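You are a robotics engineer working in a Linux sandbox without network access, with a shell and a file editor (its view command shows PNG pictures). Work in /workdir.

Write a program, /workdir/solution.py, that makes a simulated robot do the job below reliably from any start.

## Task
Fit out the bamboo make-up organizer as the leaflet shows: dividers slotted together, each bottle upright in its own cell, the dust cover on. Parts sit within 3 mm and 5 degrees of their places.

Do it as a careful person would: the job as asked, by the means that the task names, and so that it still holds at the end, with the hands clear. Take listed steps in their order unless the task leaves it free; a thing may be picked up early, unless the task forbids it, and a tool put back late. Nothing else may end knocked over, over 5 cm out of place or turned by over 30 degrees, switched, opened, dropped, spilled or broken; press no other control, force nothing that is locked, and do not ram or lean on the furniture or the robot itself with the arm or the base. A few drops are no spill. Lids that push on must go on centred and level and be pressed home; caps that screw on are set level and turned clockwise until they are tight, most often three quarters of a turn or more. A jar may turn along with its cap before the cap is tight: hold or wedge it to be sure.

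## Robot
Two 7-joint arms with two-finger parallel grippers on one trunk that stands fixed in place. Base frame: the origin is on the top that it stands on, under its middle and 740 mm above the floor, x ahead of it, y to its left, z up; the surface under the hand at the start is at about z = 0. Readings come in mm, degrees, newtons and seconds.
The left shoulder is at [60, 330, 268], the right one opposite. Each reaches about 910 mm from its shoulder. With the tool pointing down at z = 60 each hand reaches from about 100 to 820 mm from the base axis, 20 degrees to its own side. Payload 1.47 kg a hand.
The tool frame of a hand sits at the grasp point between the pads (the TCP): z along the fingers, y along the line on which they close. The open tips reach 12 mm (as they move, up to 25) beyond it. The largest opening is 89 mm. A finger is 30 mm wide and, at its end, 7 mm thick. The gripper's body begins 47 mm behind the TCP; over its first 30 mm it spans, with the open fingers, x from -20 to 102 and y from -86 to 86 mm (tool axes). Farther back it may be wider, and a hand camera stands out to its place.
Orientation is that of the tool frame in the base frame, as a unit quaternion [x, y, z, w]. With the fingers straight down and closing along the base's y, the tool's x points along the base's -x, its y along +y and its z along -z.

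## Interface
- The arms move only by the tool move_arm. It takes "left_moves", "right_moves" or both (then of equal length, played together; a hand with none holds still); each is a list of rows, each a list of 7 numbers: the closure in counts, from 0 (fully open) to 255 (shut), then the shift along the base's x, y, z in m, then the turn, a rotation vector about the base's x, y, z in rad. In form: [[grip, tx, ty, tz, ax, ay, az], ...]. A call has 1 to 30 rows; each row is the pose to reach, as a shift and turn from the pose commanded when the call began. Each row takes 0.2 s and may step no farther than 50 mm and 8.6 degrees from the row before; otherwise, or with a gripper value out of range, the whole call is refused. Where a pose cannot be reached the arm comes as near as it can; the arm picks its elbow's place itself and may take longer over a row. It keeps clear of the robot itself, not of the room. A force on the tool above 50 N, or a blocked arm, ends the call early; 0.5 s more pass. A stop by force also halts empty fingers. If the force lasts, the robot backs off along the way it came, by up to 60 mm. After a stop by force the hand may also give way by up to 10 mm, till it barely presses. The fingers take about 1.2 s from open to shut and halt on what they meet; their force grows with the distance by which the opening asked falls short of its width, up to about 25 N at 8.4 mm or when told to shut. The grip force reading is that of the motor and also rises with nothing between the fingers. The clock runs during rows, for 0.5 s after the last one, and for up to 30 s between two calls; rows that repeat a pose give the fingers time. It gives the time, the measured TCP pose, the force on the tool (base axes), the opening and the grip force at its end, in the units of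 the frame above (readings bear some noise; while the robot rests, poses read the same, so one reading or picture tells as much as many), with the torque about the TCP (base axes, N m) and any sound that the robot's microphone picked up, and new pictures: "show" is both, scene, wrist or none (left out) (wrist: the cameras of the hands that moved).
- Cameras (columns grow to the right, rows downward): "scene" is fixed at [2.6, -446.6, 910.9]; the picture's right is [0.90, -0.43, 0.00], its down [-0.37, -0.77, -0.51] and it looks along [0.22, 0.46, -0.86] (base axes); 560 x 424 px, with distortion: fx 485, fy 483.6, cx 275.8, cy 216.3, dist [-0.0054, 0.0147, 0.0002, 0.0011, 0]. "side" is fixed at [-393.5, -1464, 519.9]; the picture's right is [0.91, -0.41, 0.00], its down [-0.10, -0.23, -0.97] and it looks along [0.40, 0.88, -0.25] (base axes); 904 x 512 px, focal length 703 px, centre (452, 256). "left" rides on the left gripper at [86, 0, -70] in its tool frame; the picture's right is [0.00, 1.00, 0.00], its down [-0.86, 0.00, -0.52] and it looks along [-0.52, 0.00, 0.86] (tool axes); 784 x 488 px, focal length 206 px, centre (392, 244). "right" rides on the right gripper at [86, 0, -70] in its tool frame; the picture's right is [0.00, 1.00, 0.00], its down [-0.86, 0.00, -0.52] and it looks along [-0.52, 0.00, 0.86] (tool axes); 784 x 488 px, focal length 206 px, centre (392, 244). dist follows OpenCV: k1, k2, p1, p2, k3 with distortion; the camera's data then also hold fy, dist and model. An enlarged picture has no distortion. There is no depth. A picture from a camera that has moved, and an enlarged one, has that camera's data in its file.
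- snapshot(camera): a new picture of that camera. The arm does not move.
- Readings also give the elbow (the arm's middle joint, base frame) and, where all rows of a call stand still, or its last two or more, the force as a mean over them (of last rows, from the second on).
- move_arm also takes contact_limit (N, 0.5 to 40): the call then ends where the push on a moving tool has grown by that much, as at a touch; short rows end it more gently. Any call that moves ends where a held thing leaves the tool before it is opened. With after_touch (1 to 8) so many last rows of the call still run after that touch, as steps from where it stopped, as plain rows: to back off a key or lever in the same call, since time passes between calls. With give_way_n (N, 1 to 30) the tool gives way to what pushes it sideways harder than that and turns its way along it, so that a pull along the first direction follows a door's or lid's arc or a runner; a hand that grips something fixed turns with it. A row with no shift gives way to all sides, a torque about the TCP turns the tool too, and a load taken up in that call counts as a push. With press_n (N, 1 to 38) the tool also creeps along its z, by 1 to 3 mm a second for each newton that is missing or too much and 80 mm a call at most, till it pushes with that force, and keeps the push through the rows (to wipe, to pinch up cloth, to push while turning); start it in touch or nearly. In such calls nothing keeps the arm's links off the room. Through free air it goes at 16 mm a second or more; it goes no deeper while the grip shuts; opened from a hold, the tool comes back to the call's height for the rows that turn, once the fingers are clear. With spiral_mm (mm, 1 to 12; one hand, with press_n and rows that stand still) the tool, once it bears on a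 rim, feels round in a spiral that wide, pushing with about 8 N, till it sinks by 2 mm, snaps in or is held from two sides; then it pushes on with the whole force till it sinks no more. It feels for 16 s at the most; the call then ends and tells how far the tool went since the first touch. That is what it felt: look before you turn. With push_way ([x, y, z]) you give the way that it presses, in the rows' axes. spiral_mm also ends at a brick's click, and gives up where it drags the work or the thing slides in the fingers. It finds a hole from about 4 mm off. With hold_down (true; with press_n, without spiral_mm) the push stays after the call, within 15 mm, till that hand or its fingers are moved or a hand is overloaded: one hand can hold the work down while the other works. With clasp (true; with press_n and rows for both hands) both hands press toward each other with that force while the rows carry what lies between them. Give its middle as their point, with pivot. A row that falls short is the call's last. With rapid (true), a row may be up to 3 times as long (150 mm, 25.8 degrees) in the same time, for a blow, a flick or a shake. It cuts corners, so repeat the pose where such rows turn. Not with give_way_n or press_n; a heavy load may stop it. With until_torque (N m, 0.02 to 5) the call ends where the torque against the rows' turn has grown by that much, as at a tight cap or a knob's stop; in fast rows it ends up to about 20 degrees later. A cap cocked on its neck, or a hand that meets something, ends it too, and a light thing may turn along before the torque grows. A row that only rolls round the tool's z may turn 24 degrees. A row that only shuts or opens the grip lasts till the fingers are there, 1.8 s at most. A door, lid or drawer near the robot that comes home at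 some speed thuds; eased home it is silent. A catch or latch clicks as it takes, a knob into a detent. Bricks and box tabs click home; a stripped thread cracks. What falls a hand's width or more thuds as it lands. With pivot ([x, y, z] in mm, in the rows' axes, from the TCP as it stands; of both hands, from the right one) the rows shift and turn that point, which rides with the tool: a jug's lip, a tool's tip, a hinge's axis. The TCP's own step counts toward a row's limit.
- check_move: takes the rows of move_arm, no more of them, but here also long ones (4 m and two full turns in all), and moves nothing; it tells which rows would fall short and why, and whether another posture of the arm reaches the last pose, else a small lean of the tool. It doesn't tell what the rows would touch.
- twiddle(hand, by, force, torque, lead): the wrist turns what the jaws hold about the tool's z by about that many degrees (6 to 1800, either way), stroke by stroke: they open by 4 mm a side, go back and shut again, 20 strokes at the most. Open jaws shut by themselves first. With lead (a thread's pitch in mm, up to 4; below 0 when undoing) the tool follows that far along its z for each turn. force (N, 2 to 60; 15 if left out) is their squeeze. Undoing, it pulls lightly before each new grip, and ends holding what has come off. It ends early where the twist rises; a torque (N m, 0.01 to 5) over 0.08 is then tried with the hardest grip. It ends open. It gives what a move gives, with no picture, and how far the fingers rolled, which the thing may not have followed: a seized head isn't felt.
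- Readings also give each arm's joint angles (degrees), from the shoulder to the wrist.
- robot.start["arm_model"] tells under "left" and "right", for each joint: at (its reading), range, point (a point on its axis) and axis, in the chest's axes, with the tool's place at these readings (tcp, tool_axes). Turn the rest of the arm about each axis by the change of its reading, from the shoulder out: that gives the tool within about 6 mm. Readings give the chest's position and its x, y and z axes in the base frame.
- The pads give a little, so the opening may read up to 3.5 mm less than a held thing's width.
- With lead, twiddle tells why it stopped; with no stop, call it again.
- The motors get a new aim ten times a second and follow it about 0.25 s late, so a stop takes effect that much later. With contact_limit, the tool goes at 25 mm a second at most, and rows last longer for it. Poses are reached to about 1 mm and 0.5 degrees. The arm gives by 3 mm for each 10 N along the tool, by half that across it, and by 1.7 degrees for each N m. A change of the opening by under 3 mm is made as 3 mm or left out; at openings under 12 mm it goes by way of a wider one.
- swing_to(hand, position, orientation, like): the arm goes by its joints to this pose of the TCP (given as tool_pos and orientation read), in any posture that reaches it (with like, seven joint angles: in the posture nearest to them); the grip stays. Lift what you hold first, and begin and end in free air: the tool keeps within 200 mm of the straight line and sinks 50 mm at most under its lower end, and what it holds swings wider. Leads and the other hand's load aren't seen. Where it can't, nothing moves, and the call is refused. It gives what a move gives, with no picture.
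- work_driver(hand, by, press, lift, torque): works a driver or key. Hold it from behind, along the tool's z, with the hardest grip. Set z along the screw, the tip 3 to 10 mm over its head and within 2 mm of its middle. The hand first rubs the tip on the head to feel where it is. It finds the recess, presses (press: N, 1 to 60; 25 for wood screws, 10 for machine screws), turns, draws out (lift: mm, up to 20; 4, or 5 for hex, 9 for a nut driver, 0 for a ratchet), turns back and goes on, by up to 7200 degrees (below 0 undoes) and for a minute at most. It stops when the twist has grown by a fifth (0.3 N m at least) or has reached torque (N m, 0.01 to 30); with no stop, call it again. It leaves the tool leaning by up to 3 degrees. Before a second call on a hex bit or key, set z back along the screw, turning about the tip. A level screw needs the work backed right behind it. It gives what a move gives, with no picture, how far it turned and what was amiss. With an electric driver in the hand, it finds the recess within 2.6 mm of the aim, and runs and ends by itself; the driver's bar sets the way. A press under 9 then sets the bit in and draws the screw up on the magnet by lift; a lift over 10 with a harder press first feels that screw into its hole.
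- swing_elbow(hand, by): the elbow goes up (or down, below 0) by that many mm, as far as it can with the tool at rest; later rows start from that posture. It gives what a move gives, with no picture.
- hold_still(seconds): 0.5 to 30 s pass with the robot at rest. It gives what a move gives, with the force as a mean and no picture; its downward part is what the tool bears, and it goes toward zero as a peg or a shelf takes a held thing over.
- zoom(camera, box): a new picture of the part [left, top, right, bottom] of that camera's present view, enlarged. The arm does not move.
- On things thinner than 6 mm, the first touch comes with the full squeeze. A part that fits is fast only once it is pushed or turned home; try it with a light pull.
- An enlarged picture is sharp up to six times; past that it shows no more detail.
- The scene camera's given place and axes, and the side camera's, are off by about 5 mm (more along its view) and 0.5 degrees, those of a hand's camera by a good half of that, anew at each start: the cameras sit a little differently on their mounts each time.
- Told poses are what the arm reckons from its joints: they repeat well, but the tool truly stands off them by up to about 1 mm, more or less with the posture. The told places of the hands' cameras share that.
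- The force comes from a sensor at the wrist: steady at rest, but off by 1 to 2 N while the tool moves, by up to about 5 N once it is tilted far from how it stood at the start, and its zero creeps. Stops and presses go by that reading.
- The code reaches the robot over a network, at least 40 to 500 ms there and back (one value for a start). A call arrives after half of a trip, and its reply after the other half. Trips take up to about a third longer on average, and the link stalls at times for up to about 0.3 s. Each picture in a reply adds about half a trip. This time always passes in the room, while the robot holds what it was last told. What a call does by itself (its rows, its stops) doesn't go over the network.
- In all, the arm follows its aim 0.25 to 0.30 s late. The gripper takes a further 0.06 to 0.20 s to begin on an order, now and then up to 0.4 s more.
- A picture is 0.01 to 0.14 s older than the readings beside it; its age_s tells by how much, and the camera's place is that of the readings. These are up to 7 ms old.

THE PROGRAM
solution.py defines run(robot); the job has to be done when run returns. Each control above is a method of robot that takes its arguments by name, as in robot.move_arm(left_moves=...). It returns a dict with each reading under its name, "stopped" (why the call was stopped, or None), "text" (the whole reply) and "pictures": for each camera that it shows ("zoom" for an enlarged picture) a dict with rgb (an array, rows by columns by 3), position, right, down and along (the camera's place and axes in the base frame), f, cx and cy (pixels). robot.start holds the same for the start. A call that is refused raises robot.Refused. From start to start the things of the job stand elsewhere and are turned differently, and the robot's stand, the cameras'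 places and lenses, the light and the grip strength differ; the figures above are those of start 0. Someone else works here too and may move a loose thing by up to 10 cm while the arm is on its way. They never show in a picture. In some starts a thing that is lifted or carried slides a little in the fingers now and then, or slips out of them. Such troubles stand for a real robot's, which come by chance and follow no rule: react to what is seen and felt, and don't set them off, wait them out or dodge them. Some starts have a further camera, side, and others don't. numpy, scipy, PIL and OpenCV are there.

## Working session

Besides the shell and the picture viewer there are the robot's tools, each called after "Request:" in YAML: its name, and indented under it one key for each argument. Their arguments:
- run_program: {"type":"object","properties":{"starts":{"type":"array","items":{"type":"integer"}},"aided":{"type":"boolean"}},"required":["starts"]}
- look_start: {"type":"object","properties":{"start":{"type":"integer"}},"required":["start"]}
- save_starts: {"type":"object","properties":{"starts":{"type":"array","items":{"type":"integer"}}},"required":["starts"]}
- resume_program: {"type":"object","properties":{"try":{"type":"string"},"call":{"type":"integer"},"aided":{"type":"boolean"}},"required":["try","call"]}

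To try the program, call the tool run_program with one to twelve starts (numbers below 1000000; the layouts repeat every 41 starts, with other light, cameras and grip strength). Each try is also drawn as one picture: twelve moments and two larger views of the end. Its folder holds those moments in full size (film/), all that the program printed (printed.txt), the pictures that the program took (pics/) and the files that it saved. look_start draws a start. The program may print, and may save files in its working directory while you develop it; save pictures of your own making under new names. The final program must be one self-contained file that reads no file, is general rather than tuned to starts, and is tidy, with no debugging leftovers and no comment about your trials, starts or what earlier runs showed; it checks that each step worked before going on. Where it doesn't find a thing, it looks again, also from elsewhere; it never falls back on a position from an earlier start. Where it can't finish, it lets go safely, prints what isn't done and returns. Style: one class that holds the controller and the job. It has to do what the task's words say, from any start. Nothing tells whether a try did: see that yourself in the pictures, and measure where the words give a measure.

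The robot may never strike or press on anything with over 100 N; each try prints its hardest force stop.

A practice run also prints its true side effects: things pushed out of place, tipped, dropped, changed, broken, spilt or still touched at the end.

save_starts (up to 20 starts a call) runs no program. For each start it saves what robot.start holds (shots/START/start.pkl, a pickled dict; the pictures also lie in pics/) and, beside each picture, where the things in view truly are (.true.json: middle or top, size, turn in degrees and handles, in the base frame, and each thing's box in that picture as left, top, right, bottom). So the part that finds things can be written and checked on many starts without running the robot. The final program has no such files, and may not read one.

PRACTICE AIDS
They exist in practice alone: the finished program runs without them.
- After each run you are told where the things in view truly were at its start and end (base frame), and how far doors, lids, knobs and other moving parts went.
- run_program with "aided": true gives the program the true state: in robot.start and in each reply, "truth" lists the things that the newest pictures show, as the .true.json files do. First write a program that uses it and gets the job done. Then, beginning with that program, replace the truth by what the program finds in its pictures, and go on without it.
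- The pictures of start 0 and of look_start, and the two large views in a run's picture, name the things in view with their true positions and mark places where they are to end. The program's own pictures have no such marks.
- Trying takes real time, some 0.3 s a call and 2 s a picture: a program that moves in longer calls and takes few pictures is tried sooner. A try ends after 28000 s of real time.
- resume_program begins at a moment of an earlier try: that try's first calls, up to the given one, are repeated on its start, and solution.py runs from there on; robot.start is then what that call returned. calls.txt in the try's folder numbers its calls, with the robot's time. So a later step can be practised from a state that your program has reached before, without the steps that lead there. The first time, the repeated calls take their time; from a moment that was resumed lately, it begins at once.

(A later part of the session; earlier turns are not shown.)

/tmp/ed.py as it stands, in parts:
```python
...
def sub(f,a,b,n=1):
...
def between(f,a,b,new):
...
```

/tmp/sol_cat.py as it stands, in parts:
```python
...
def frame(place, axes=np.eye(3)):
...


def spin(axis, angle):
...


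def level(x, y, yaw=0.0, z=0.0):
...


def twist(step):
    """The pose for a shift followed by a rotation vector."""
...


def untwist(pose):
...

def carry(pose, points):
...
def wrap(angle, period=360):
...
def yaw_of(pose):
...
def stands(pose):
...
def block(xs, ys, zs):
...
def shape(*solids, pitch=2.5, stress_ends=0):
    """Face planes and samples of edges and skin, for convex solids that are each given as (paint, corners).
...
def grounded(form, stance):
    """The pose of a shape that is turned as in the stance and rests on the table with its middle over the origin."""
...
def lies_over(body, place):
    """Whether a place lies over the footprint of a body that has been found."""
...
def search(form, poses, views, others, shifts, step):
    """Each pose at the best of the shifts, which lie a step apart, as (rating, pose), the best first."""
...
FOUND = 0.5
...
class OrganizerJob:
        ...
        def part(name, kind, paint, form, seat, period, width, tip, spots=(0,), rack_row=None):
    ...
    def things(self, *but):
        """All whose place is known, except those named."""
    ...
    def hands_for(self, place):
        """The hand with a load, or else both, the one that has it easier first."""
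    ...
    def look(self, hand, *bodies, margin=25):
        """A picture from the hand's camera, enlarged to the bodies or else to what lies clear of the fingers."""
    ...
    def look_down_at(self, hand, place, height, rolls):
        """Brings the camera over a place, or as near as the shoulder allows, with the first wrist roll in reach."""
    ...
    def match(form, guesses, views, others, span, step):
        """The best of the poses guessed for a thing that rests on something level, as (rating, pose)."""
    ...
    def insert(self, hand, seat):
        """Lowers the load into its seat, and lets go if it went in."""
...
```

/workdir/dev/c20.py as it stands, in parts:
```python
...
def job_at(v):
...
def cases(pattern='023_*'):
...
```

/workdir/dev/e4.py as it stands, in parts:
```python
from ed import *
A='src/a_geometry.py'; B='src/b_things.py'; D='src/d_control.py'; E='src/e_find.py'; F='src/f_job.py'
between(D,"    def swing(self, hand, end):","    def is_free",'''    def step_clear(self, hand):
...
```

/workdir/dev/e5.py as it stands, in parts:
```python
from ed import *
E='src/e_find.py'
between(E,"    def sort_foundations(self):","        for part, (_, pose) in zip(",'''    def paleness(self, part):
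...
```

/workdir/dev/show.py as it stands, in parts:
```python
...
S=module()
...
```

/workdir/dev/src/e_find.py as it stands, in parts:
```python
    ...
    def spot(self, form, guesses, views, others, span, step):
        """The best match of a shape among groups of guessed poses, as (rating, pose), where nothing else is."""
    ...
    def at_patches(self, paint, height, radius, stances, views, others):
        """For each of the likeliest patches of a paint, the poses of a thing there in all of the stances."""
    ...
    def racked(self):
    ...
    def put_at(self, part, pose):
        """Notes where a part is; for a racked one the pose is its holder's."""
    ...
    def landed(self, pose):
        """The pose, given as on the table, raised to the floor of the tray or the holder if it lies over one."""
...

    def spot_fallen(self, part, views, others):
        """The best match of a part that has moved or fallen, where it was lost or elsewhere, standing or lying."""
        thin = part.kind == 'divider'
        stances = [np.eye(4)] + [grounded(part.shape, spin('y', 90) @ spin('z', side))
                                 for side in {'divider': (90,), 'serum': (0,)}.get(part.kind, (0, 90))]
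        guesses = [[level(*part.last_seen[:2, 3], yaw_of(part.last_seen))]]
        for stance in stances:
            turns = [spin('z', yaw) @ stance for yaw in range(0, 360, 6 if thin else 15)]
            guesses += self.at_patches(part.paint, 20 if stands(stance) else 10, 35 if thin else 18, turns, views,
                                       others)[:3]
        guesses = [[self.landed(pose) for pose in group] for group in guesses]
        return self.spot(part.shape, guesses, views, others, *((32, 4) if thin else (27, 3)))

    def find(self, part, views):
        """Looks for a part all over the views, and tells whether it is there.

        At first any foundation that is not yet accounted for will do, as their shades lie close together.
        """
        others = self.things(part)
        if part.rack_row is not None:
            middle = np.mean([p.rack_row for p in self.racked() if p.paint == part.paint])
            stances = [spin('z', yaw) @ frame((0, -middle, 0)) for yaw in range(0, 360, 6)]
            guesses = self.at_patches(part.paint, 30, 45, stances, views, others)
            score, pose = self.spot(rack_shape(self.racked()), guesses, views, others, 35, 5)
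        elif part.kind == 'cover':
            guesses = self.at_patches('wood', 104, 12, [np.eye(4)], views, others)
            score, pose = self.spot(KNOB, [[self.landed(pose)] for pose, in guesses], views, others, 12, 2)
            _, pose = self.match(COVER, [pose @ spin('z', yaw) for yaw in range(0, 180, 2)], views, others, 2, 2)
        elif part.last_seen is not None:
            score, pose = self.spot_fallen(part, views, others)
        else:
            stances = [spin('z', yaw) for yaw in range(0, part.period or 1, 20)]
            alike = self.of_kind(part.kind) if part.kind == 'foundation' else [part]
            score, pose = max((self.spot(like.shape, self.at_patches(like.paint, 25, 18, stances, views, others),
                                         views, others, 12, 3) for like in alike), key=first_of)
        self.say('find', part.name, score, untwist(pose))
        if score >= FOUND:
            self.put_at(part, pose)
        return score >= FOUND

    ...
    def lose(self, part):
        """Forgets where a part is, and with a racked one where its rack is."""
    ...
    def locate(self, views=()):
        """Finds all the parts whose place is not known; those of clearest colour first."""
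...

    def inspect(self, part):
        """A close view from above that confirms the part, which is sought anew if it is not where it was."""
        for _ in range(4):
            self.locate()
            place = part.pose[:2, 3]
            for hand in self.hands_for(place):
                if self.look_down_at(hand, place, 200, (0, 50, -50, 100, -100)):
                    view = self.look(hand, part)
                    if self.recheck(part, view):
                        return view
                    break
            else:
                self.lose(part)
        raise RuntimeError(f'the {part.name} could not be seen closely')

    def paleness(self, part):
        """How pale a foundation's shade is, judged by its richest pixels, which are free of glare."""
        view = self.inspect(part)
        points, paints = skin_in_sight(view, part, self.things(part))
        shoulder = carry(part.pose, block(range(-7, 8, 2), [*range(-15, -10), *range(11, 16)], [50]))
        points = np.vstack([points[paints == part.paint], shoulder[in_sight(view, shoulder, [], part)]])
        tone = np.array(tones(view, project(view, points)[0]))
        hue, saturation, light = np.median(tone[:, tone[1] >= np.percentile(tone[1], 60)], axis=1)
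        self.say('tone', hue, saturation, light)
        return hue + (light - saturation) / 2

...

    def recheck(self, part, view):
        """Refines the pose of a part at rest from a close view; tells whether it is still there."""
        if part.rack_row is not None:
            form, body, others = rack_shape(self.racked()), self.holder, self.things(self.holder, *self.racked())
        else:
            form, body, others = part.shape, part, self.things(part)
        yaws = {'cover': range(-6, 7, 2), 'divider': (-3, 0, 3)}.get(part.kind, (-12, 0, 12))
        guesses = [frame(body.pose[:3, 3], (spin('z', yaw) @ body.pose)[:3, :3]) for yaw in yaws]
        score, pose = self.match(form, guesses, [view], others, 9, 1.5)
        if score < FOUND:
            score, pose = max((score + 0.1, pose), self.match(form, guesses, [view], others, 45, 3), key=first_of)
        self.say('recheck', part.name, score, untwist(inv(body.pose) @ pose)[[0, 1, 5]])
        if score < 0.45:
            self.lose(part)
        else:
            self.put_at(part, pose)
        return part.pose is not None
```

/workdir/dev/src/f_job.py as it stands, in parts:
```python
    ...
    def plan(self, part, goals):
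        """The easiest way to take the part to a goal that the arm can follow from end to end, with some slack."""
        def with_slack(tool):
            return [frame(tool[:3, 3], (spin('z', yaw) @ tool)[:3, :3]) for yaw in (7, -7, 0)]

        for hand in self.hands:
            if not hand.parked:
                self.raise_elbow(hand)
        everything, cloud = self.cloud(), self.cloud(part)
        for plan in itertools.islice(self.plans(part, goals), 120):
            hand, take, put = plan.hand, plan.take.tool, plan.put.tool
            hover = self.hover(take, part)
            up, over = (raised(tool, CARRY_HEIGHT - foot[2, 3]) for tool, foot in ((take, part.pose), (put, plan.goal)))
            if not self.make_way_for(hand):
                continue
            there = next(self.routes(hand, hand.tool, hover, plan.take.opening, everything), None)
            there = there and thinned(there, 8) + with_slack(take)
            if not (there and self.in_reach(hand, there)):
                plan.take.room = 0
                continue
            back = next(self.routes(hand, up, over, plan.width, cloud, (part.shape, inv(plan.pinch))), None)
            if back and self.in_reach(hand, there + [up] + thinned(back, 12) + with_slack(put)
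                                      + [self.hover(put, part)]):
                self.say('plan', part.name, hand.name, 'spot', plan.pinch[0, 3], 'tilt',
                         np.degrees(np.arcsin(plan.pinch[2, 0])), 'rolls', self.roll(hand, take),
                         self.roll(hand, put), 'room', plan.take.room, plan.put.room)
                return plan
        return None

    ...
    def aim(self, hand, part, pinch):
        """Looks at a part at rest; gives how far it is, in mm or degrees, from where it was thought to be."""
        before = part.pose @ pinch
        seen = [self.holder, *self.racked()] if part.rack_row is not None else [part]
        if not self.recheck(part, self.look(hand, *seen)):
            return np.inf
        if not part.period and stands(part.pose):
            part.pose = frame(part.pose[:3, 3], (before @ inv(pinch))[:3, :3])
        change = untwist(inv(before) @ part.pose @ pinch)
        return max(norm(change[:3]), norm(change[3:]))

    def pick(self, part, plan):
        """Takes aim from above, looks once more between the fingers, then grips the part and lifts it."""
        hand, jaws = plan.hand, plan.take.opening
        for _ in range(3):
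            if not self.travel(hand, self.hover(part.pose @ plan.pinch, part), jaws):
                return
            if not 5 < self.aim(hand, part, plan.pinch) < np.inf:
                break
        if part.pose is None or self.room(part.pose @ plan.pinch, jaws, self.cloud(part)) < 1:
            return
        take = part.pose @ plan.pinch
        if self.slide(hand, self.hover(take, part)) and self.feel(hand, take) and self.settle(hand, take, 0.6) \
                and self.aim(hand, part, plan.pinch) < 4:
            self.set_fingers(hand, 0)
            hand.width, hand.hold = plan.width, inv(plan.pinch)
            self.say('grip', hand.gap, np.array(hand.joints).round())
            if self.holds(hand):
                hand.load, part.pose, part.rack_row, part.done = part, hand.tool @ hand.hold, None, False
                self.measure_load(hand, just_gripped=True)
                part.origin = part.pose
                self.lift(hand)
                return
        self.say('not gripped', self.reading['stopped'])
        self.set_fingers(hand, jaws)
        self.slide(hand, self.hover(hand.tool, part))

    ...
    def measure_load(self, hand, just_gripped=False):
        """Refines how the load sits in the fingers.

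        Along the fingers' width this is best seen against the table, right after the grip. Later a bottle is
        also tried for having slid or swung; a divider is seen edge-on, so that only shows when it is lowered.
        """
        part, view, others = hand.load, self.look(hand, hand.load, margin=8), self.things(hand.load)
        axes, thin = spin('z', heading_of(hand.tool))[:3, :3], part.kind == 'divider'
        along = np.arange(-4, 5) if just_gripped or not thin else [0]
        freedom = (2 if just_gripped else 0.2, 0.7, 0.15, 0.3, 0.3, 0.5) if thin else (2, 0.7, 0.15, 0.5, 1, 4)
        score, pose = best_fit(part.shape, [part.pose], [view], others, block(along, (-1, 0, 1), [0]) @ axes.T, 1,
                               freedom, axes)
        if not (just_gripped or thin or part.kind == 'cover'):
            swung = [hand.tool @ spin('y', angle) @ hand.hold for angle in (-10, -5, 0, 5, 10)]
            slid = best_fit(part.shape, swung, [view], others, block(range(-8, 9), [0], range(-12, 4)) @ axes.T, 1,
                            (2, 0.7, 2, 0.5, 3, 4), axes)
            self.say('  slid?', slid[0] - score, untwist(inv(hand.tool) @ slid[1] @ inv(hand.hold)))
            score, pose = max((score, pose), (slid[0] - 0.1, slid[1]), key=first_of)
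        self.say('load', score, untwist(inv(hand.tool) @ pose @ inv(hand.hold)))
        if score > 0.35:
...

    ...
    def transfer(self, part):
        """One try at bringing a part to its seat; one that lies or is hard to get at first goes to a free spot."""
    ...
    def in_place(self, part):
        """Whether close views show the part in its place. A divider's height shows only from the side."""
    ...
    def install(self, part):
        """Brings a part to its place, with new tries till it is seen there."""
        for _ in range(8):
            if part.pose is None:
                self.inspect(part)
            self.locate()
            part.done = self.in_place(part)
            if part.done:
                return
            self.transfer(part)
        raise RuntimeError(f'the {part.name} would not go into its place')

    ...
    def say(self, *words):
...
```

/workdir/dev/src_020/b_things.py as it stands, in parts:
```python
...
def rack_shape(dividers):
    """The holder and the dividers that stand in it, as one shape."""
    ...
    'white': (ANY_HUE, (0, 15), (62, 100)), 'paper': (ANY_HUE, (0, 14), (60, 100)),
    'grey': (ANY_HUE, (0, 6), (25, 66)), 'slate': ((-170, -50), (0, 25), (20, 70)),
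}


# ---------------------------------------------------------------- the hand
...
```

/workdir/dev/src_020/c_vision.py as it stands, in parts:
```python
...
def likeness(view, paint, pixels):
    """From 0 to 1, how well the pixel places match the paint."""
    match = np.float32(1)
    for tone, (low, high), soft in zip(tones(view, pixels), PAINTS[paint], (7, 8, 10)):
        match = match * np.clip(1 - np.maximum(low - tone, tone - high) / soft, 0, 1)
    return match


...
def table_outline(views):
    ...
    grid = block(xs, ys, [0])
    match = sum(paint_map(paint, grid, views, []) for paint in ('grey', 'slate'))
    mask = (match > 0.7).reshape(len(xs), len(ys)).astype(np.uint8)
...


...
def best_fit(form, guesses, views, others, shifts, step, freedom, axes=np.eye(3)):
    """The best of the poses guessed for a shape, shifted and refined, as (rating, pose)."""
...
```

```bash
cd /workdir; cat > /tmp/t.py <<'EOF'
import sys; sys.path.insert(0,'/workdir/dev')
from c20 import *
for run,V,i,name,last,ts in cases():
    if not re.search('lacquer|foundation',name) or ts[0][2]>5: continue
    v=V[i+1]; J=job_at(v); p=[p for p in J.parts if p.name==name][0]
    if p.pose is None: continue
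    t=ts[0]; out=[]
    for dy in (0,45,90,135):
        g=[S.level(*t[0][:2],t[1]+dy+k) for k in(-15,0,15)]
        s,pose=J.match(p.shape,g,[v],J.things(p),9,1.5); out.append('%.2f(%3.0f)'%(s,S.wrap(S.yaw_of(pose)-t[1],180)))
    print(run[4:],i+1,name[:12],*out); v.cache.clear()
EOF
python3 /tmp/t.py
```

```text
start0 124 pink lacquer 0.84( -0) 0.63( 62) 0.73(-72) 0.66(-63)
start0 138 red lacquer 0.76( -0) 0.55( 60) 0.59(-72) 0.51(-60)
start0 152 purple lacqu 0.68( -1) 0.52( 63) 0.58( 72) 0.48(-59)
start42 195 red lacquer 0.76(  1) 0.56( 29) 0.63(-73) 0.54(-29)
start42 209 purple lacqu 0.68( -0) 0.48( 60) 0.52(-72) 0.50(-29)
start45 120 beige founda 0.77( -0) 0.57( 59) 0.55( 74) 0.55(-29)
start45 173 red lacquer 0.75( -0) 0.54( 63) 0.60( 74) 0.54(-61)
start45 187 purple lacqu 0.67( -0) 0.55( 29) 0.57(-75) 0.54(-59)
start46 156 cream founda 0.83( -0) 0.61( 59) 0.54( 70) 0.62(-48)
start46 170 beige founda 0.78(  0) 0.52( 30) 0.46( 74) 0.46(-45)
start46 210 pink lacquer 0.77(  0) 0.67( 63) 0.71( 75) 0.64(-59)
start46 243 red lacquer 0.73( -0) 0.57( 66) 0.59( 71) 0.48(-60)
start46 257 purple lacqu 0.67( -1) 0.51( 61) 0.60(-76) 0.52(-61)
start52 66 cream founda 0.67( -0) 0.49( 46) 0.48(-73) 0.54(-60)
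start52 107 brown founda 0.66(  2) 0.49( 45) 0.43(-75) 0.49(-53)
start52 121 pink lacquer 0.81( -0) 0.61( 28) 0.70(-72) 0.68(-65)
start52 135 red lacquer 0.74(  1) 0.57( 31) 0.59(-75) 0.54(-59)
start52 149 purple lacqu 0.74(  6) 0.59( 29) 0.67(-72) 0.67(-68)
start60 119 beige founda 0.69( -0) 0.52( 32) 0.47(-75) 0.48(-55)
start60 180 pink lacquer 0.74( -0) 0.61( 66) 0.64( 72) 0.55(-30)
start60 194 red lacquer 0.71(  0) 0.63( 65) 0.67( 73) 0.60(-31)
start60 213 purple lacqu 0.72(  0) 0.54( 25) 0.60(-77) 0.54(-61)
```

```bash
cd /workdir/dev; cp -r src src_023; cat ed.py; cat > /tmp/e.py <<'EOF'
import sys; sys.path.insert(0,'/workdir/dev')
from ed import *
E,F,C='src/e_find.py','src/f_job.py','src/c_vision.py'
sub(C,'''    """From 0 to 1, how well the pixel places match the paint."""
    match = np.float32(1)
''','''    """From 0 to 1, how well the pixel places match the paint; 'any' stands for all but the table's."""
    if paint == 'any':
        return 1 - np.maximum(*(likeness(view, other, pixels) for other in TABLE_PAINTS))
    match = np.float32(1)
''')
sub(C,"for paint in ('grey', 'slate'))","for paint in TABLE_PAINTS)")
sub('src/b_things.py',"""(0, 25), (20, 70)),
}
""","""(0, 25), (20, 70)),
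}
TABLE_PAINTS = ('grey', 'slate')
""")
between(E,'    def spot_fallen(','    def find(self, part, views):','''    def spot_fallen(self, part, views, others):
        """The best match of a part that has moved or fallen, where it was lost or elsewhere, standing or lying.

        Glare may hide the colour of a lying part, and the tray's many edges may mimic one.
        """
        thin = part.kind == 'divider'
        stances = [np.eye(4)] + [grounded(part.shape, spin('y', 90) @ spin('z', side))
                                 for side in {'divider': (90,), 'serum': (0,)}.get(part.kind, (0, 90))]
        guesses = [[level(*part.last_seen[:2, 3], yaw_of(part.last_seen))]]
        for stance in stances:
            turns = [spin('z', yaw) @ stance for yaw in range(0, 360, 6 if thin else 15)]
            for paint, height in [(part.paint, 20)] if stands(stance) else [(part.paint, 10), ('any', 0)]:
                guesses += self.at_patches(paint, height, 35 if thin else 18, turns, views, others)[:2]
        found = [self.spot(part.shape, [[self.landed(pose) for pose in group]], views, others,
                           *((32, 4) if thin else (27, 3))) for group in guesses]
        score, pose = max(((score - 0.15 * lies_over(self.tray, pose[:3, 3]), pose) for score, pose in found),
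                          key=first_of)
        if thin and stands(pose) and abs(wrap(yaw_of(pose) - yaw_of(part.last_seen))) > 90:
            pose = pose @ spin('z', 180)
        return score, pose

''')
between(E,'    def inspect(self, part):','    def paleness(','''    def close_views(self, part, asides, height):
        """Views of a part from over points that lie so far to its side, where a hand can get there."""
        views = []
        for aside in asides:
            place = carry(part.pose, part.shape.middle + (0, aside, 0))[:2]
            for hand in self.hands_for(place):
                if self.look_down_at(hand, place, height, (0, 50, -50, 100, -100)):
                    views.append(self.look(hand, part))
                    break
        return views

    def study(self, part, views):
        """Fits a loose divider, which may stand askew, to views of its faces; tells whether it is there."""
        middle, axes = frame(part.shape.middle), spin('z', yaw_of(part.pose))[:3, :3]
        start = frame(carry(part.pose, part.shape.middle), axes) if stands(part.pose) else part.pose @ middle
        guesses = [start @ twist((0, 0, 0, *turn)) @ inv(middle)
                   for turn in block((-25, 0, 25), range(-12, 13, 4), range(-6, 7, 3))]
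        shifts = block(range(-15, 16, 3), range(-9, 10, 3), range(-6, 10, 3)) @ axes.T
        score, part.pose = best_fit(part.shape, guesses, views, self.things(part), shifts, 3, (4, 4, 4, 10, 4, 4), axes)
        self.say('study', score, untwist(inv(start) @ part.pose @ middle))
        return score > FOUND

    def inspect(self, part):
        """Confirms a part from close by, seeking it anew if it is not where it was; gives the view."""
        for _ in range(4):
            self.locate()
            loose = part.kind == 'divider' and part.rack_row is None
            views = self.close_views(part, (85, -85), 150) if loose else self.close_views(part, [0], 200)
            if views and (self.study(part, views) if loose else self.recheck(part, views[0])):
                return views[0]
            self.lose(part)
        raise RuntimeError(f'the {part.name} could not be seen closely')

''')
s=open(E).read(); i=s.index('    def recheck(self, part, view):')
open(E,'w').write(s[:i]+'''    def recheck(self, part, view):
        """Refines the pose of a part at rest from a close view; tells whether it is still there.

        A loose divider is seen edge-on here, which does not show where it is along its length.
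        """
        if part.rack_row is not None:
            form, body, others = rack_shape(self.racked()), self.holder, self.things(self.holder, *self.racked())
        else:
            form, body, others = part.shape, part, self.things(part)
        yaws = {'cover': range(-6, 7, 2), 'divider': (-3, 0, 3)}.get(part.kind, (-12, 0, 12))
        guesses = [frame(body.pose[:3, 3], (spin('z', yaw) @ body.pose)[:3, :3]) for yaw in yaws]
        if part.kind == 'divider' and body is part:
            axes = spin('z', yaw_of(part.pose))[:3, :3]
            score, pose = best_fit(form, guesses, [view], others, block([0], range(-3, 4), [0]) @ axes.T, 1,
                                   (0, 2, 0, 0, 0, 2), axes)
        else:
            score, pose = self.match(form, guesses, [view], others, 9, 1.5)
            if score < FOUND:
                score, pose = max((score + 0.1, pose), self.match(form, guesses, [view], others, 45, 3), key=first_of)
        if part.kind in ('foundation', 'lacquer') and stands(pose):
            turned = self.match(form, [pose @ spin('z', yaw) for yaw in range(30, 151, 15)], [view], others, 3, 1.5)
            score, pose = turned if turned[0] > score + 0.03 else (score, pose)
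        self.say('recheck', part.name, score, untwist(inv(body.pose) @ pose)[[0, 1, 5]])
        if score >= 0.45:
            self.put_at(part, pose)
        return score >= 0.45
'''.replace('turned = ','askew = ').replace('turned if turned[0]','askew if askew[0]'))
sub(F,'''        if not self.recheck(part, self.look(hand, *seen)):
            return np.inf
''','''        if not self.recheck(part, self.look(hand, *seen)):
            self.lose(part)
            return np.inf
''')
sub(F,'''            hand.width, hand.hold = plan.width, inv(plan.pinch)
''','''            off_centre = (inv(hand.tool) @ part.pose @ plan.pinch)[:3, 3] * (1, 0, 1)
            hand.width, hand.hold = plan.width, frame(off_centre) @ inv(plan.pinch)
''')
sub(F,'''        Along the fingers' width this is best seen against the table, right after the grip. Later a bottle is
        also tried for having slid or swung; a divider is seen edge-on, so that only shows when it is lowered.
''','''        Once lifted, a bottle is also tried for having slid or swung. A divider is seen edge-on, so that only
        shows when it is lowered.
''')
sub(F,'''        along = np.arange(-4, 5) if just_gripped or not thin else [0]
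        freedom = (2 if just_gripped else 0.2, 0.7, 0.15, 0.3, 0.3, 0.5) if thin else (2, 0.7, 0.15, 0.5, 1, 4)
''','''        along, freedom = ([0], (0, 0.7, 0.15, 0.3, 0.3, 0.5)) if thin else (range(-4, 5), (2, 0.7, 0.15, 0.5, 1, 4))
''')
sub(F,'''        for _ in range(8):
            if part.pose is None:
                self.inspect(part)
            self.locate()
            part.done = self.in_place(part)
            if part.done:
                return
            self.transfer(part)
''','''        for again in range(8):
            self.locate()
            part.done = self.in_place(part)
            if part.done:
                return
            if again:
                self.inspect(part)
            self.transfer(part)
''')
sub(F,"np.degrees(np.arcsin(plan.pinch[2, 0]))","np.degrees(np.arcsin(take[2, 0]))")
EOF
python3 /tmp/e.py && cd .. && python3 dev/c20.py 'foundation|lacquer|serum'; grep -n "def study" -A2 dev/src/e_find.py | head -3
```

```text
import re
def sub(f,a,b,n=1):
    p='/workdir/dev/'+f; s=open(p).read()
    assert s.count(a)>=1,(f,a[:60]); assert n!=1 or s.count(a)==1,('many',f,a[:60])
    open(p,'w').write(s.replace(a,b))
def between(f,a,b,new):
    p='/workdir/dev/'+f; s=open(p).read(); i=s.index(a); j=s.index(b,i+1) if b else len(s)
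    open(p,'w').write(s[:i]+new+s[j:])
start0 115 brown foundation 0.47 [ 3.  1. -0.] dyaw 0 tilt 90 False GOOD 3.9s
start42 124 beige foundation 0.57 [ 1.  0. -0.] dyaw 0 tilt 90 False GOOD 4.7s
start42 151 brown foundation 0.56 [ 0.  0. -0.] dyaw 0 tilt 90 False GOOD 3.9s
start42 208 purple lacquer 0.59 [ 4. -1. -0.] dyaw -2 tilt 0 True GOOD 3.0s
start45 133 brown foundation 0.56 [-0.  2. -0.] dyaw 0 tilt 90 False GOOD 3.8s
start45 186 purple lacquer 0.60 [-0.  1. -0.] dyaw 0 tilt 0 True GOOD 3.8s
start46 169 beige foundation 0.60 [-1. -1. -0.] dyaw 5 tilt 0 True GOOD 4.0s
start46 183 brown foundation 0.60 [ 0. -2. -0.] dyaw 0 tilt 90 False GOOD 3.7s
start52 79 beige foundation 0.56 [-0.  0. -0.] dyaw 0 tilt 90 False GOOD 4.6s
start52 106 brown foundation 0.59 [-0.  0. -0.] dyaw 3 tilt 0 True GOOD 4.2s
start60 132 brown foundation 0.45 [ 3. -2. -0.] dyaw 0 tilt 90 False GOOD 4.5s
54 54
190:    def study(self, part, views):
191-        """Fits a loose divider, which may stand askew, to views of its faces; tells whether it is there."""
192-        middle, axes = frame(part.shape.middle), spin('z', yaw_of(part.pose))[:3, :3]
```

```bash
cd /workdir; python3 dev/build.py
```

```text
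1759 lines
```

Request:
run_program:
  starts: [53,63,61,59,72,78,66,68]
  aided: true

```text
start 53: the program ran to its end; ended at 1419 s after 961 calls; force stops 0; side effects: none; picture: runs/024_start53/film.png
truly, at the start (base frame, mm): bamboo organizer middle [285.0, 66.0, 19.0], turned 12.0 degrees; long brown divider middle [154.0, 315.0, 23.0], turned -83.0 degrees; short cream divider middle [233.0, 325.0, 23.0], turned -83.0 degrees; long brown divider middle [194.0, 320.0, 23.0], turned -83.0 degrees; short cream divider middle [273.0, 330.0, 23.0], turned -83.0 degrees; brown foundation bottle middle [473.0, -236.0, 37.0], turned 46.0 degrees; beige foundation bottle middle [458.0, -102.0, 37.0], turned -53.0 degrees; cream foundation bottle middle [113.0, -219.0, 37.0], turned -32.0 degrees; purple nail lacquer bottle middle [389.0, -239.0, 35.0], turned -120.0 degrees; red nail lacquer bottle middle [177.0, -170.0, 35.0], turned 61.0 degrees; pink nail lacquer bottle middle [302.0, -168.0, 35.0], turned -128.0 degrees; green serum bottle middle [359.0, -90.0, 39.0], turned 113.0 degrees; orange serum bottle middle [440.0, 134.0, 39.0], turned 69.0 degrees; blue serum bottle middle [246.0, -277.0, 39.0], turned -92.0 degrees; clear dust cover middle [449.0, 298.0, 55.0], turned 4.0 degrees; organizer leaflet middle [628.0, -90.0, 133.0], turned -91.0 degrees
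truly, at the end (base frame, mm): bamboo organizer middle [285.0, 67.0, 19.0], turned 12.0 degrees; long brown divider middle [299.0, 70.0, 23.0], turned -78.0 degrees; short cream divider middle [280.0, 93.0, 23.0], turned 12.0 degrees; long brown divider middle [255.0, 60.0, 23.0], turned -78.0 degrees; short cream divider middle [291.0, 41.0, 23.0], turned 12.0 degrees; brown foundation bottle middle [225.0, 108.0, 45.0], turned -167.0 degrees; beige foundation bottle middle [237.0, 58.0, 45.0], turned 12.0 degrees; cream foundation bottle middle [249.0, 5.0, 45.0], turned 12.0 degrees; purple nail lacquer bottle middle [266.0, 117.0, 43.0], turned 12.0 degrees; red nail lacquer bottle middle [278.0, 65.0, 43.0], turned 13.0 degrees; pink nail lacquer bottle middle [290.0, 13.0, 43.0], turned -167.0 degrees; green serum bottle middle [314.0, 128.0, 47.0], turned 132.0 degrees; orange serum bottle middle [325.0, 75.0, 47.0], turned 32.0 degrees; blue serum bottle middle [336.0, 24.0, 47.0], turned -35.0 degrees; clear dust cover middle [286.0, 67.0, 63.0], turned 13.0 degrees
[ 595|c372|v59] SLIDE short divider 2 [1.23 0.65 3.31] tilt 3 yaw -0.01
[ 628|c398|v59] EASE left 15.2 26.2:-1.6,-0.1,1.0 24.2:-1.5,0.2,0.2 16.2:-0.3,-1.2,3.9 16.
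[ 628|c398|v59] NOT PLACED True None 23.40
[ 630|c399|v59] PUT BACK short divider 2
[ 638|c402|v59] SHORT left stopped in row 17 (left hand): the force on the tool changed by
[ 675|c424|v63] NOT PICKED short divider 2
END done 14 events 12 worst 1.9 mm 1 deg; bad: [] cpu 103 MB 419

start 63: the program ran to its end; ended at 961 s after 738 calls; force stops 0; side effects: none; picture: runs/024_start63/film.png
truly, at the start (base frame, mm): bamboo organizer middle [361.0, -145.0, 19.0], turned 47.0 degrees; long brown divider middle [65.0, -147.0, 23.0], turned -48.0 degrees; short cream divider middle [125.0, -93.0, 23.0], turned -48.0 degrees; long brown divider middle [95.0, -120.0, 23.0], turned -48.0 degrees; short cream divider middle [154.0, -66.0, 23.0], turned -48.0 degrees; brown foundation bottle middle [452.0, -310.0, 37.0], turned -137.0 degrees; beige foundation bottle middle [535.0, -290.0, 37.0], turned 73.0 degrees; cream foundation bottle middle [500.0, -64.0, 37.0], turned 132.0 degrees; purple nail lacquer bottle middle [209.0, -334.0, 35.0], turned -95.0 degrees; red nail lacquer bottle middle [501.0, -535.0, 35.0], turned 112.0 degrees; pink nail lacquer bottle middle [393.0, -461.0, 35.0], turned 44.0 degrees; green serum bottle middle [441.0, 10.0, 39.0], turned -150.0 degrees; orange serum bottle middle [581.0, -479.0, 39.0], turned 48.0 degrees; blue serum bottle middle [508.0, -211.0, 39.0], turned 127.0 degrees; clear dust cover middle [332.0, 171.0, 55.0], turned 114.0 degrees; organizer leaflet middle [658.0, 26.0, 133.0], turned -47.0 degrees
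truly, at the end (base frame, mm): bamboo organizer middle [362.0, -145.0, 19.0], turned 47.0 degrees; long brown divider middle [372.0, -135.0, 23.0], turned 136.0 degrees; short cream divider middle [343.0, -127.0, 23.0], turned 47.0 degrees; long brown divider middle [341.0, -167.0, 23.0], turned -43.0 degrees; short cream divider middle [381.0, -163.0, 23.0], turned 46.0 degrees; brown foundation bottle middle [290.0, -144.0, 45.0], turned -133.0 degrees; beige foundation bottle middle [329.0, -180.0, 45.0], turned 47.0 degrees; cream foundation bottle middle [367.0, -217.0, 45.0], turned 46.0 degrees; purple nail lacquer bottle middle [318.0, -115.0, 43.0], turned -134.0 degrees; red nail lacquer bottle middle [356.0, -149.0, 43.0], turned -133.0 degrees; pink nail lacquer bottle middle [395.0, -186.0, 43.0], turned 47.0 degrees; green serum bottle middle [351.0, -79.0, 47.0], turned -153.0 degrees; orange serum bottle middle [390.0, -116.0, 47.0], turned 102.0 degrees; blue serum bottle middle [428.0, -152.0, 47.0], turned 128.0 degrees; clear dust cover middle [362.0, -145.0, 63.0], turned 47.0 degrees
[ 852|c656|v139] MOVED clear dust cov [358.0, 230.0, 55.0] by 64 tilt 0 yaw 113.00 114.00
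[ 857|c657|v139] MOVED clear dust cov [364.0, 245.0, 55.0] by 16 tilt 0 yaw 113.00 113.00
[ 857|c657|v140] LOSE dust cover [332.42 171.13  -0.  ] {'name': 'clear dust cover', 'cent
[ 896|c687|v147] LOADOFF [ 4.4  -1.48 -0.36] yaw 1.03 tilt 1 gap 23.70
[ 902|c691|v149] LOADOFF [ 4.16  0.05 -0.39] yaw 1.71 tilt 1 gap 23.70
END done 14 events 5 worst 1.9 mm 1 deg; bad: [] cpu 66 MB 404

start 61: the program ran to its end; ended at 1618 s after 1286 calls; force stops 0; side effects: none; picture: runs/024_start61/film.png
truly, at the start (base frame, mm): bamboo organizer middle [357.0, 141.0, 19.0], turned -84.0 degrees; long brown divider middle [181.0, 378.0, 23.0], turned -112.0 degrees; short cream divider middle [255.0, 347.0, 23.0], turned -112.0 degrees; long brown divider middle [218.0, 363.0, 23.0], turned -112.0 degrees; short cream divider middle [292.0, 332.0, 23.0], turned -112.0 degrees; brown foundation bottle middle [547.0, 65.0, 37.0], turned -149.0 degrees; beige foundation bottle middle [394.0, -83.0, 37.0], turned -158.0 degrees; cream foundation bottle middle [452.0, -19.0, 37.0], turned -95.0 degrees; purple nail lacquer bottle middle [366.0, -5.0, 35.0], turned -77.0 degrees; red nail lacquer bottle middle [319.0, -141.0, 35.0], turned 65.0 degrees; pink nail lacquer bottle middle [541.0, 5.0, 35.0], turned -180.0 degrees; green serum bottle middle [299.0, -65.0, 39.0], turned 159.0 degrees; orange serum bottle middle [149.0, 101.0, 39.0], turned -31.0 degrees; blue serum bottle middle [522.0, -127.0, 39.0], turned 42.0 degrees; clear dust cover middle [435.0, 537.0, 55.0], turned 162.0 degrees; organizer leaflet middle [688.0, 18.0, 133.0], turned -91.0 degrees
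truly, at the end (base frame, mm): bamboo organizer middle [357.0, 140.0, 19.0], turned -84.0 degrees; long brown divider middle [359.0, 126.0, 23.0], turned -173.0 degrees; short cream divider middle [384.0, 144.0, 23.0], turned -83.0 degrees; long brown divider middle [354.0, 171.0, 23.0], turned -173.0 degrees; short cream divider middle [331.0, 137.0, 23.0], turned -83.0 degrees; brown foundation bottle middle [182.0, -119.0, 37.0], turned 0.0 degrees; beige foundation bottle middle [353.0, 189.0, 45.0], turned -84.0 degrees; cream foundation bottle middle [301.0, 183.0, 45.0], turned -84.0 degrees; purple nail lacquer bottle middle [366.0, -5.0, 35.0], turned -77.0 degrees; red nail lacquer bottle middle [319.0, -141.0, 35.0], turned 65.0 degrees; pink nail lacquer bottle middle [541.0, 5.0, 35.0], turned -180.0 degrees; green serum bottle middle [299.0, -65.0, 39.0], turned 159.0 degrees; orange serum bottle middle [149.0, 101.0, 39.0], turned -31.0 degrees; blue serum bottle middle [522.0, -127.0, 39.0], turned 42.0 degrees; clear dust cover middle [435.0, 537.0, 55.0], turned 162.0 degrees; divider holder middle [236.0, 355.0, 9.0], turned -112.0 degrees
Stopped: the brown foundation was not found. Not done: brown foundation, pink lacquer, red lacquer, purple lacquer, blue serum, orange serum, green serum, dust cover
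[ 211|c99|v26] SLIDE long divider 1 [ 0.71 -0.21  4.57] tilt 1 yaw 0.39
[ 211|c99|v26] LOADOFF [ 0.7  -0.39  4.54] yaw 0.35 tilt 1 gap 4.80
[ 217|c103|v28] SLIDE long divider 1 [0.98 0.17 3.69] tilt 0 yaw 0.46
[ 217|c103|v28] LOADOFF [0.96 0.01 3.59] yaw 0.32 tilt 0 gap 4.80
[ 261|c136|v28] EASE left 3.9 4.2:-0.8,-1.6,6.3 4.2:-1.2,-2.0,7.5 4.1:1.3,0.4,2.9 4.2:0.5,
[ 545|c343|v63] NOT PLACED False None 46.93
END done 6 events 56 worst 404.7 mm 84 deg; bad: 8 cpu 299 MB 395

start 59: the program ran to its end; ended at 1031 s after 767 calls; force stops 0; side effects: none; picture: runs/024_start59/film.png
truly, at the start (base frame, mm): bamboo organizer middle [227.0, 134.0, 19.0], turned 73.0 degrees; long brown divider middle [190.0, 352.0, 23.0], turned -78.0 degrees; short cream divider middle [268.0, 368.0, 23.0], turned -78.0 degrees; long brown divider middle [229.0, 360.0, 23.0], turned -78.0 degrees; short cream divider middle [307.0, 377.0, 23.0], turned -78.0 degrees; brown foundation bottle middle [486.0, -249.0, 37.0], turned 94.0 degrees; beige foundation bottle middle [384.0, 18.0, 37.0], turned -140.0 degrees; cream foundation bottle middle [173.0, -112.0, 37.0], turned 23.0 degrees; purple nail lacquer bottle middle [217.0, -8.0, 35.0], turned -24.0 degrees; red nail lacquer bottle middle [266.0, -313.0, 35.0], turned 180.0 degrees; pink nail lacquer bottle middle [414.0, 93.0, 35.0], turned 58.0 degrees; green serum bottle middle [491.0, 222.0, 39.0], turned 178.0 degrees; orange serum bottle middle [130.0, -177.0, 39.0], turned 78.0 degrees; blue serum bottle middle [427.0, -163.0, 39.0], turned 123.0 degrees; clear dust cover middle [489.0, 388.0, 55.0], turned -90.0 degrees; organizer leaflet middle [674.0, -5.0, 133.0], turned -88.0 degrees
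truly, at the end (base frame, mm): bamboo organizer middle [227.0, 133.0, 19.0], turned 73.0 degrees; long brown divider middle [232.0, 147.0, 23.0], turned -17.0 degrees; short cream divider middle [202.0, 141.0, 23.0], turned 73.0 degrees; long brown divider middle [218.0, 104.0, 23.0], turned 163.0 degrees; short cream divider middle [253.0, 125.0, 23.0], turned 73.0 degrees; brown foundation bottle middle [164.0, 103.0, 45.0], turned 73.0 degrees; beige foundation bottle middle [213.0, 87.0, 45.0], turned -107.0 degrees; cream foundation bottle middle [265.0, 71.0, 45.0], turned 74.0 degrees; purple nail lacquer bottle middle [174.0, 141.0, 43.0], turned -107.0 degrees; red nail lacquer bottle middle [226.0, 126.0, 43.0], turned -107.0 degrees; pink nail lacquer bottle middle [275.0, 110.0, 43.0], turned 73.0 degrees; green serum bottle middle [189.0, 188.0, 47.0], turned 161.0 degrees; orange serum bottle middle [240.0, 171.0, 47.0], turned 21.0 degrees; blue serum bottle middle [290.0, 156.0, 47.0], turned 145.0 degrees; clear dust cover middle [228.0, 133.0, 63.0], turned -107.0 degrees
[ 949|c695|v141] REVIEW pink lacquer
[ 949|c697|v143] REVIEW blue serum
[ 949|c699|v145] REVIEW orange serum
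END done 14 events 3 worst 2.4 mm 1 deg; bad: [] cpu 70 MB 420

start 72: the program ran to its end; ended at 916 s after 738 calls; force stops 0; side effects: none; picture: runs/024_start72/film.png
truly, at the start (base frame, mm): bamboo organizer middle [298.0, -14.0, 19.0], turned -86.0 degrees; long brown divider middle [168.0, 255.0, 23.0], turned -86.0 degrees; short cream divider middle [248.0, 261.0, 23.0], turned -86.0 degrees; long brown divider middle [208.0, 258.0, 23.0], turned -86.0 degrees; short cream divider middle [288.0, 263.0, 23.0], turned -86.0 degrees; brown foundation bottle middle [232.0, -138.0, 37.0], turned -95.0 degrees; beige foundation bottle middle [471.0, -252.0, 37.0], turned -9.0 degrees; cream foundation bottle middle [442.0, 77.0, 37.0], turned 178.0 degrees; purple nail lacquer bottle middle [358.0, -237.0, 35.0], turned -163.0 degrees; red nail lacquer bottle middle [69.0, -143.0, 35.0], turned -171.0 degrees; pink nail lacquer bottle middle [447.0, -80.0, 35.0], turned -125.0 degrees; green serum bottle middle [452.0, -393.0, 39.0], turned -5.0 degrees; orange serum bottle middle [316.0, -314.0, 39.0], turned 32.0 degrees; blue serum bottle middle [147.0, -103.0, 39.0], turned -73.0 degrees; clear dust cover middle [603.0, 320.0, 55.0], turned -85.0 degrees; organizer leaflet middle [667.0, -52.0, 133.0], turned -82.0 degrees
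truly, at the end (base frame, mm): bamboo organizer middle [298.0, -14.0, 19.0], turned -85.0 degrees; long brown divider middle [299.0, -29.0, 23.0], turned 5.0 degrees; short cream divider middle [324.0, -12.0, 23.0], turned -85.0 degrees; long brown divider middle [295.0, 16.0, 23.0], turned 5.0 degrees; short cream divider middle [271.0, -16.0, 23.0], turned -85.0 degrees; brown foundation bottle middle [347.0, 39.0, 45.0], turned -85.0 degrees; beige foundation bottle middle [293.0, 35.0, 45.0], turned 95.0 degrees; cream foundation bottle middle [241.0, 31.0, 45.0], turned 95.0 degrees; purple nail lacquer bottle middle [350.0, -1.0, 43.0], turned -86.0 degrees; red nail lacquer bottle middle [297.0, -5.0, 43.0], turned 95.0 degrees; pink nail lacquer bottle middle [244.0, -10.0, 43.0], turned -86.0 degrees; green serum bottle middle [354.0, -50.0, 47.0], turned 50.0 degrees; orange serum bottle middle [301.0, -55.0, 47.0], turned 76.0 degrees; blue serum bottle middle [249.0, -59.0, 47.0], turned -67.0 degrees; clear dust cover middle [298.0, -14.0, 63.0], turned -85.0 degrees
[ 819|c659|v140] REVIEW red lacquer
END done 14 events 1 worst 1.1 mm 1 deg; bad: [] cpu 69 MB 426

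start 78: the program ran to its end; ended at 1254 s after 752 calls; force stops 0; side effects: none; picture: runs/024_start78/film.png
truly, at the start (base frame, mm): bamboo organizer middle [328.0, 150.0, 19.0], turned -4.0 degrees; long brown divider middle [174.0, 375.0, 23.0], turned -95.0 degrees; short cream divider middle [254.0, 368.0, 23.0], turned -95.0 degrees; long brown divider middle [214.0, 372.0, 23.0], turned -95.0 degrees; short cream divider middle [294.0, 365.0, 23.0], turned -95.0 degrees; brown foundation bottle middle [274.0, -273.0, 37.0], turned -100.0 degrees; beige foundation bottle middle [484.0, -164.0, 37.0], turned 65.0 degrees; cream foundation bottle middle [406.0, -16.0, 37.0], turned 141.0 degrees; purple nail lacquer bottle middle [137.0, 161.0, 35.0], turned 177.0 degrees; red nail lacquer bottle middle [326.0, -72.0, 35.0], turned -142.0 degrees; pink nail lacquer bottle middle [181.0, 10.0, 35.0], turned 9.0 degrees; green serum bottle middle [221.0, -64.0, 39.0], turned 28.0 degrees; orange serum bottle middle [104.0, -94.0, 39.0], turned 78.0 degrees; blue serum bottle middle [423.0, -86.0, 39.0], turned 116.0 degrees; clear dust cover middle [481.0, 417.0, 55.0], turned -10.0 degrees; organizer leaflet middle [695.0, 45.0, 133.0], turned -90.0 degrees
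truly, at the end (base frame, mm): bamboo organizer middle [328.0, 150.0, 19.0], turned -3.0 degrees; long brown divider middle [343.0, 149.0, 23.0], turned 87.0 degrees; short cream divider middle [330.0, 176.0, 23.0], turned -3.0 degrees; long brown divider middle [298.0, 152.0, 23.0], turned 87.0 degrees; short cream divider middle [327.0, 123.0, 23.0], turned -3.0 degrees; brown foundation bottle middle [282.0, 207.0, 45.0], turned -4.0 degrees; beige foundation bottle middle [279.0, 153.0, 45.0], turned 178.0 degrees; cream foundation bottle middle [277.0, 100.0, 45.0], turned 177.0 degrees; purple nail lacquer bottle middle [323.0, 202.0, 43.0], turned 176.0 degrees; red nail lacquer bottle middle [321.0, 150.0, 43.0], turned 177.0 degrees; pink nail lacquer bottle middle [316.0, 97.0, 43.0], turned -4.0 degrees; green serum bottle middle [372.0, 200.0, 47.0], turned 66.0 degrees; orange serum bottle middle [368.0, 149.0, 47.0], turned 124.0 degrees; blue serum bottle middle [367.0, 95.0, 47.0], turned 117.0 degrees; clear dust cover middle [327.0, 150.0, 63.0], turned -3.0 degrees

END done 14 events 0 worst 1.5 mm 1 deg; bad: [] cpu 83 MB 428

start 66: the program ran to its end; ended at 1533 s after 929 calls; force stops 0; side effects: none; picture: runs/024_start66/film.png
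truly, at the start (base frame, mm): bamboo organizer middle [280.0, 20.0, 19.0], turned -89.0 degrees; long brown divider middle [29.0, 149.0, 23.0], turned -92.0 degrees; short cream divider middle [109.0, 146.0, 23.0], turned -92.0 degrees; long brown divider middle [69.0, 148.0, 23.0], turned -92.0 degrees; short cream divider middle [149.0, 145.0, 23.0], turned -92.0 degrees; brown foundation bottle middle [28.0, -147.0, 37.0], turned 4.0 degrees; beige foundation bottle middle [245.0, -410.0, 37.0], turned 137.0 degrees; cream foundation bottle middle [251.0, -167.0, 37.0], turned -14.0 degrees; purple nail lacquer bottle middle [132.0, -194.0, 35.0], turned 90.0 degrees; red nail lacquer bottle middle [433.0, -148.0, 35.0], turned -121.0 degrees; pink nail lacquer bottle middle [256.0, -234.0, 35.0], turned 34.0 degrees; green serum bottle middle [93.0, -97.0, 39.0], turned 154.0 degrees; orange serum bottle middle [218.0, -302.0, 39.0], turned 80.0 degrees; blue serum bottle middle [410.0, -221.0, 39.0], turned -108.0 degrees; clear dust cover middle [403.0, 377.0, 55.0], turned 101.0 degrees; organizer leaflet middle [589.0, -130.0, 133.0], turned -91.0 degrees
truly, at the end (base frame, mm): bamboo organizer middle [282.0, 20.0, 19.0], turned -89.0 degrees; long brown divider middle [282.0, 5.0, 23.0], turned 1.0 degrees; short cream divider middle [308.0, 20.0, 23.0], turned -89.0 degrees; long brown divider middle [281.0, 50.0, 23.0], turned 1.0 degrees; short cream divider middle [255.0, 20.0, 23.0], turned -89.0 degrees; brown foundation bottle middle [334.0, 69.0, 45.0], turned -90.0 degrees; beige foundation bottle middle [282.0, 69.0, 45.0], turned -90.0 degrees; cream foundation bottle middle [228.0, 68.0, 45.0], turned 91.0 degrees; purple nail lacquer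 bottle middle [335.0, 29.0, 43.0], turned 91.0 degrees; red nail lacquer bottle middle [280.0, 27.0, 43.0], turned -90.0 degrees; pink nail lacquer bottle middle [228.0, 28.0, 43.0], turned 90.0 degrees; green serum bottle middle [335.0, -20.0, 47.0], turned 119.0 degrees; orange serum bottle middle [283.0, -21.0, 47.0], turned 123.0 degrees; blue serum bottle middle [230.0, -22.0, 47.0], turned -85.0 degrees; clear dust cover middle [282.0, 21.0, 63.0], turned 91.0 degrees
[ 224|c96|v20] NOT PICKED long divider 1
[ 457|c243|v44] SLIDE short divider 1 [-0.12  0.55  3.83] tilt 2 yaw 0.50
[ 457|c243|v44] LOADOFF [-0.12  0.2   3.8 ] yaw 0.48 tilt 2 gap 4.80
[ 464|c247|v46] SLIDE short divider 1 [ 0.23 -0.12  3.32] tilt 2 yaw 0.01
[ 513|c280|v46] EASE left 4.3 20.6:1.9,0.4,0.1 5.0:-0.9,0.3,2.4 4.5:-2.6,0.9,5.9 4.5:1.4,-
[ 951|c557|v106] NOT PICKED purple lacquer
END done 14 events 18 worst 2.1 mm 1 deg; bad: [] cpu 80 MB 408

start 68: the program ran to its end; ended at 1091 s after 726 calls; force stops 0; side effects: none; picture: runs/024_start68/film.png
truly, at the start (base frame, mm): bamboo organizer middle [373.0, 161.0, 19.0], turned -146.0 degrees; long brown divider middle [229.0, 461.0, 23.0], turned -114.0 degrees; short cream divider middle [302.0, 429.0, 23.0], turned -114.0 degrees; long brown divider middle [266.0, 445.0, 23.0], turned -114.0 degrees; short cream divider middle [339.0, 412.0, 23.0], turned -114.0 degrees; brown foundation bottle middle [532.0, -159.0, 37.0], turned -102.0 degrees; beige foundation bottle middle [351.0, -165.0, 37.0], turned 60.0 degrees; cream foundation bottle middle [104.0, 47.0, 37.0], turned -139.0 degrees; purple nail lacquer bottle middle [214.0, 43.0, 35.0], turned 160.0 degrees; red nail lacquer bottle middle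 [496.0, 4.0, 35.0], turned -173.0 degrees; pink nail lacquer bottle middle [212.0, -69.0, 35.0], turned -152.0 degrees; green serum bottle middle [544.0, 202.0, 39.0], turned 105.0 degrees; orange serum bottle middle [200.0, 249.0, 39.0], turned -4.0 degrees; blue serum bottle middle [429.0, -92.0, 39.0], turned 84.0 degrees; clear dust cover middle [511.0, 478.0, 55.0], turned -105.0 degrees; divider holder middle [284.0, 437.0, 9.0], turned -114.0 degrees
truly, at the end (base frame, mm): bamboo organizer middle [373.0, 160.0, 19.0], turned -146.0 degrees; long brown divider middle [361.0, 152.0, 23.0], turned 124.0 degrees; short cream divider middle [388.0, 138.0, 23.0], turned -147.0 degrees; long brown divider middle [399.0, 177.0, 23.0], turned 124.0 degrees; short cream divider middle [359.0, 182.0, 23.0], turned -147.0 degrees; brown foundation bottle middle [443.0, 144.0, 45.0], turned -146.0 degrees; beige foundation bottle middle [415.0, 187.0, 45.0], turned 33.0 degrees; cream foundation bottle middle [385.0, 231.0, 45.0], turned -146.0 degrees; purple nail lacquer bottle middle [409.0, 121.0, 43.0], turned -146.0 degrees; red nail lacquer bottle middle [380.0, 165.0, 43.0], turned -147.0 degrees; pink nail lacquer bottle middle [351.0, 209.0, 43.0], turned -147.0 degrees; green serum bottle middle [368.0, 93.0, 47.0], turned 101.0 degrees; orange serum bottle middle [339.0, 137.0, 47.0], turned -9.0 degrees; blue serum bottle middle [310.0, 181.0, 47.0], turned 116.0 degrees; clear dust cover middle [373.0, 161.0, 63.0], turned -146.0 degrees; divider holder middle [282.0, 437.0, 9.0], turned -113.0 degrees

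END done 14 events 0 worst 1.4 mm 1 deg; bad: [] cpu 67 MB 415
```

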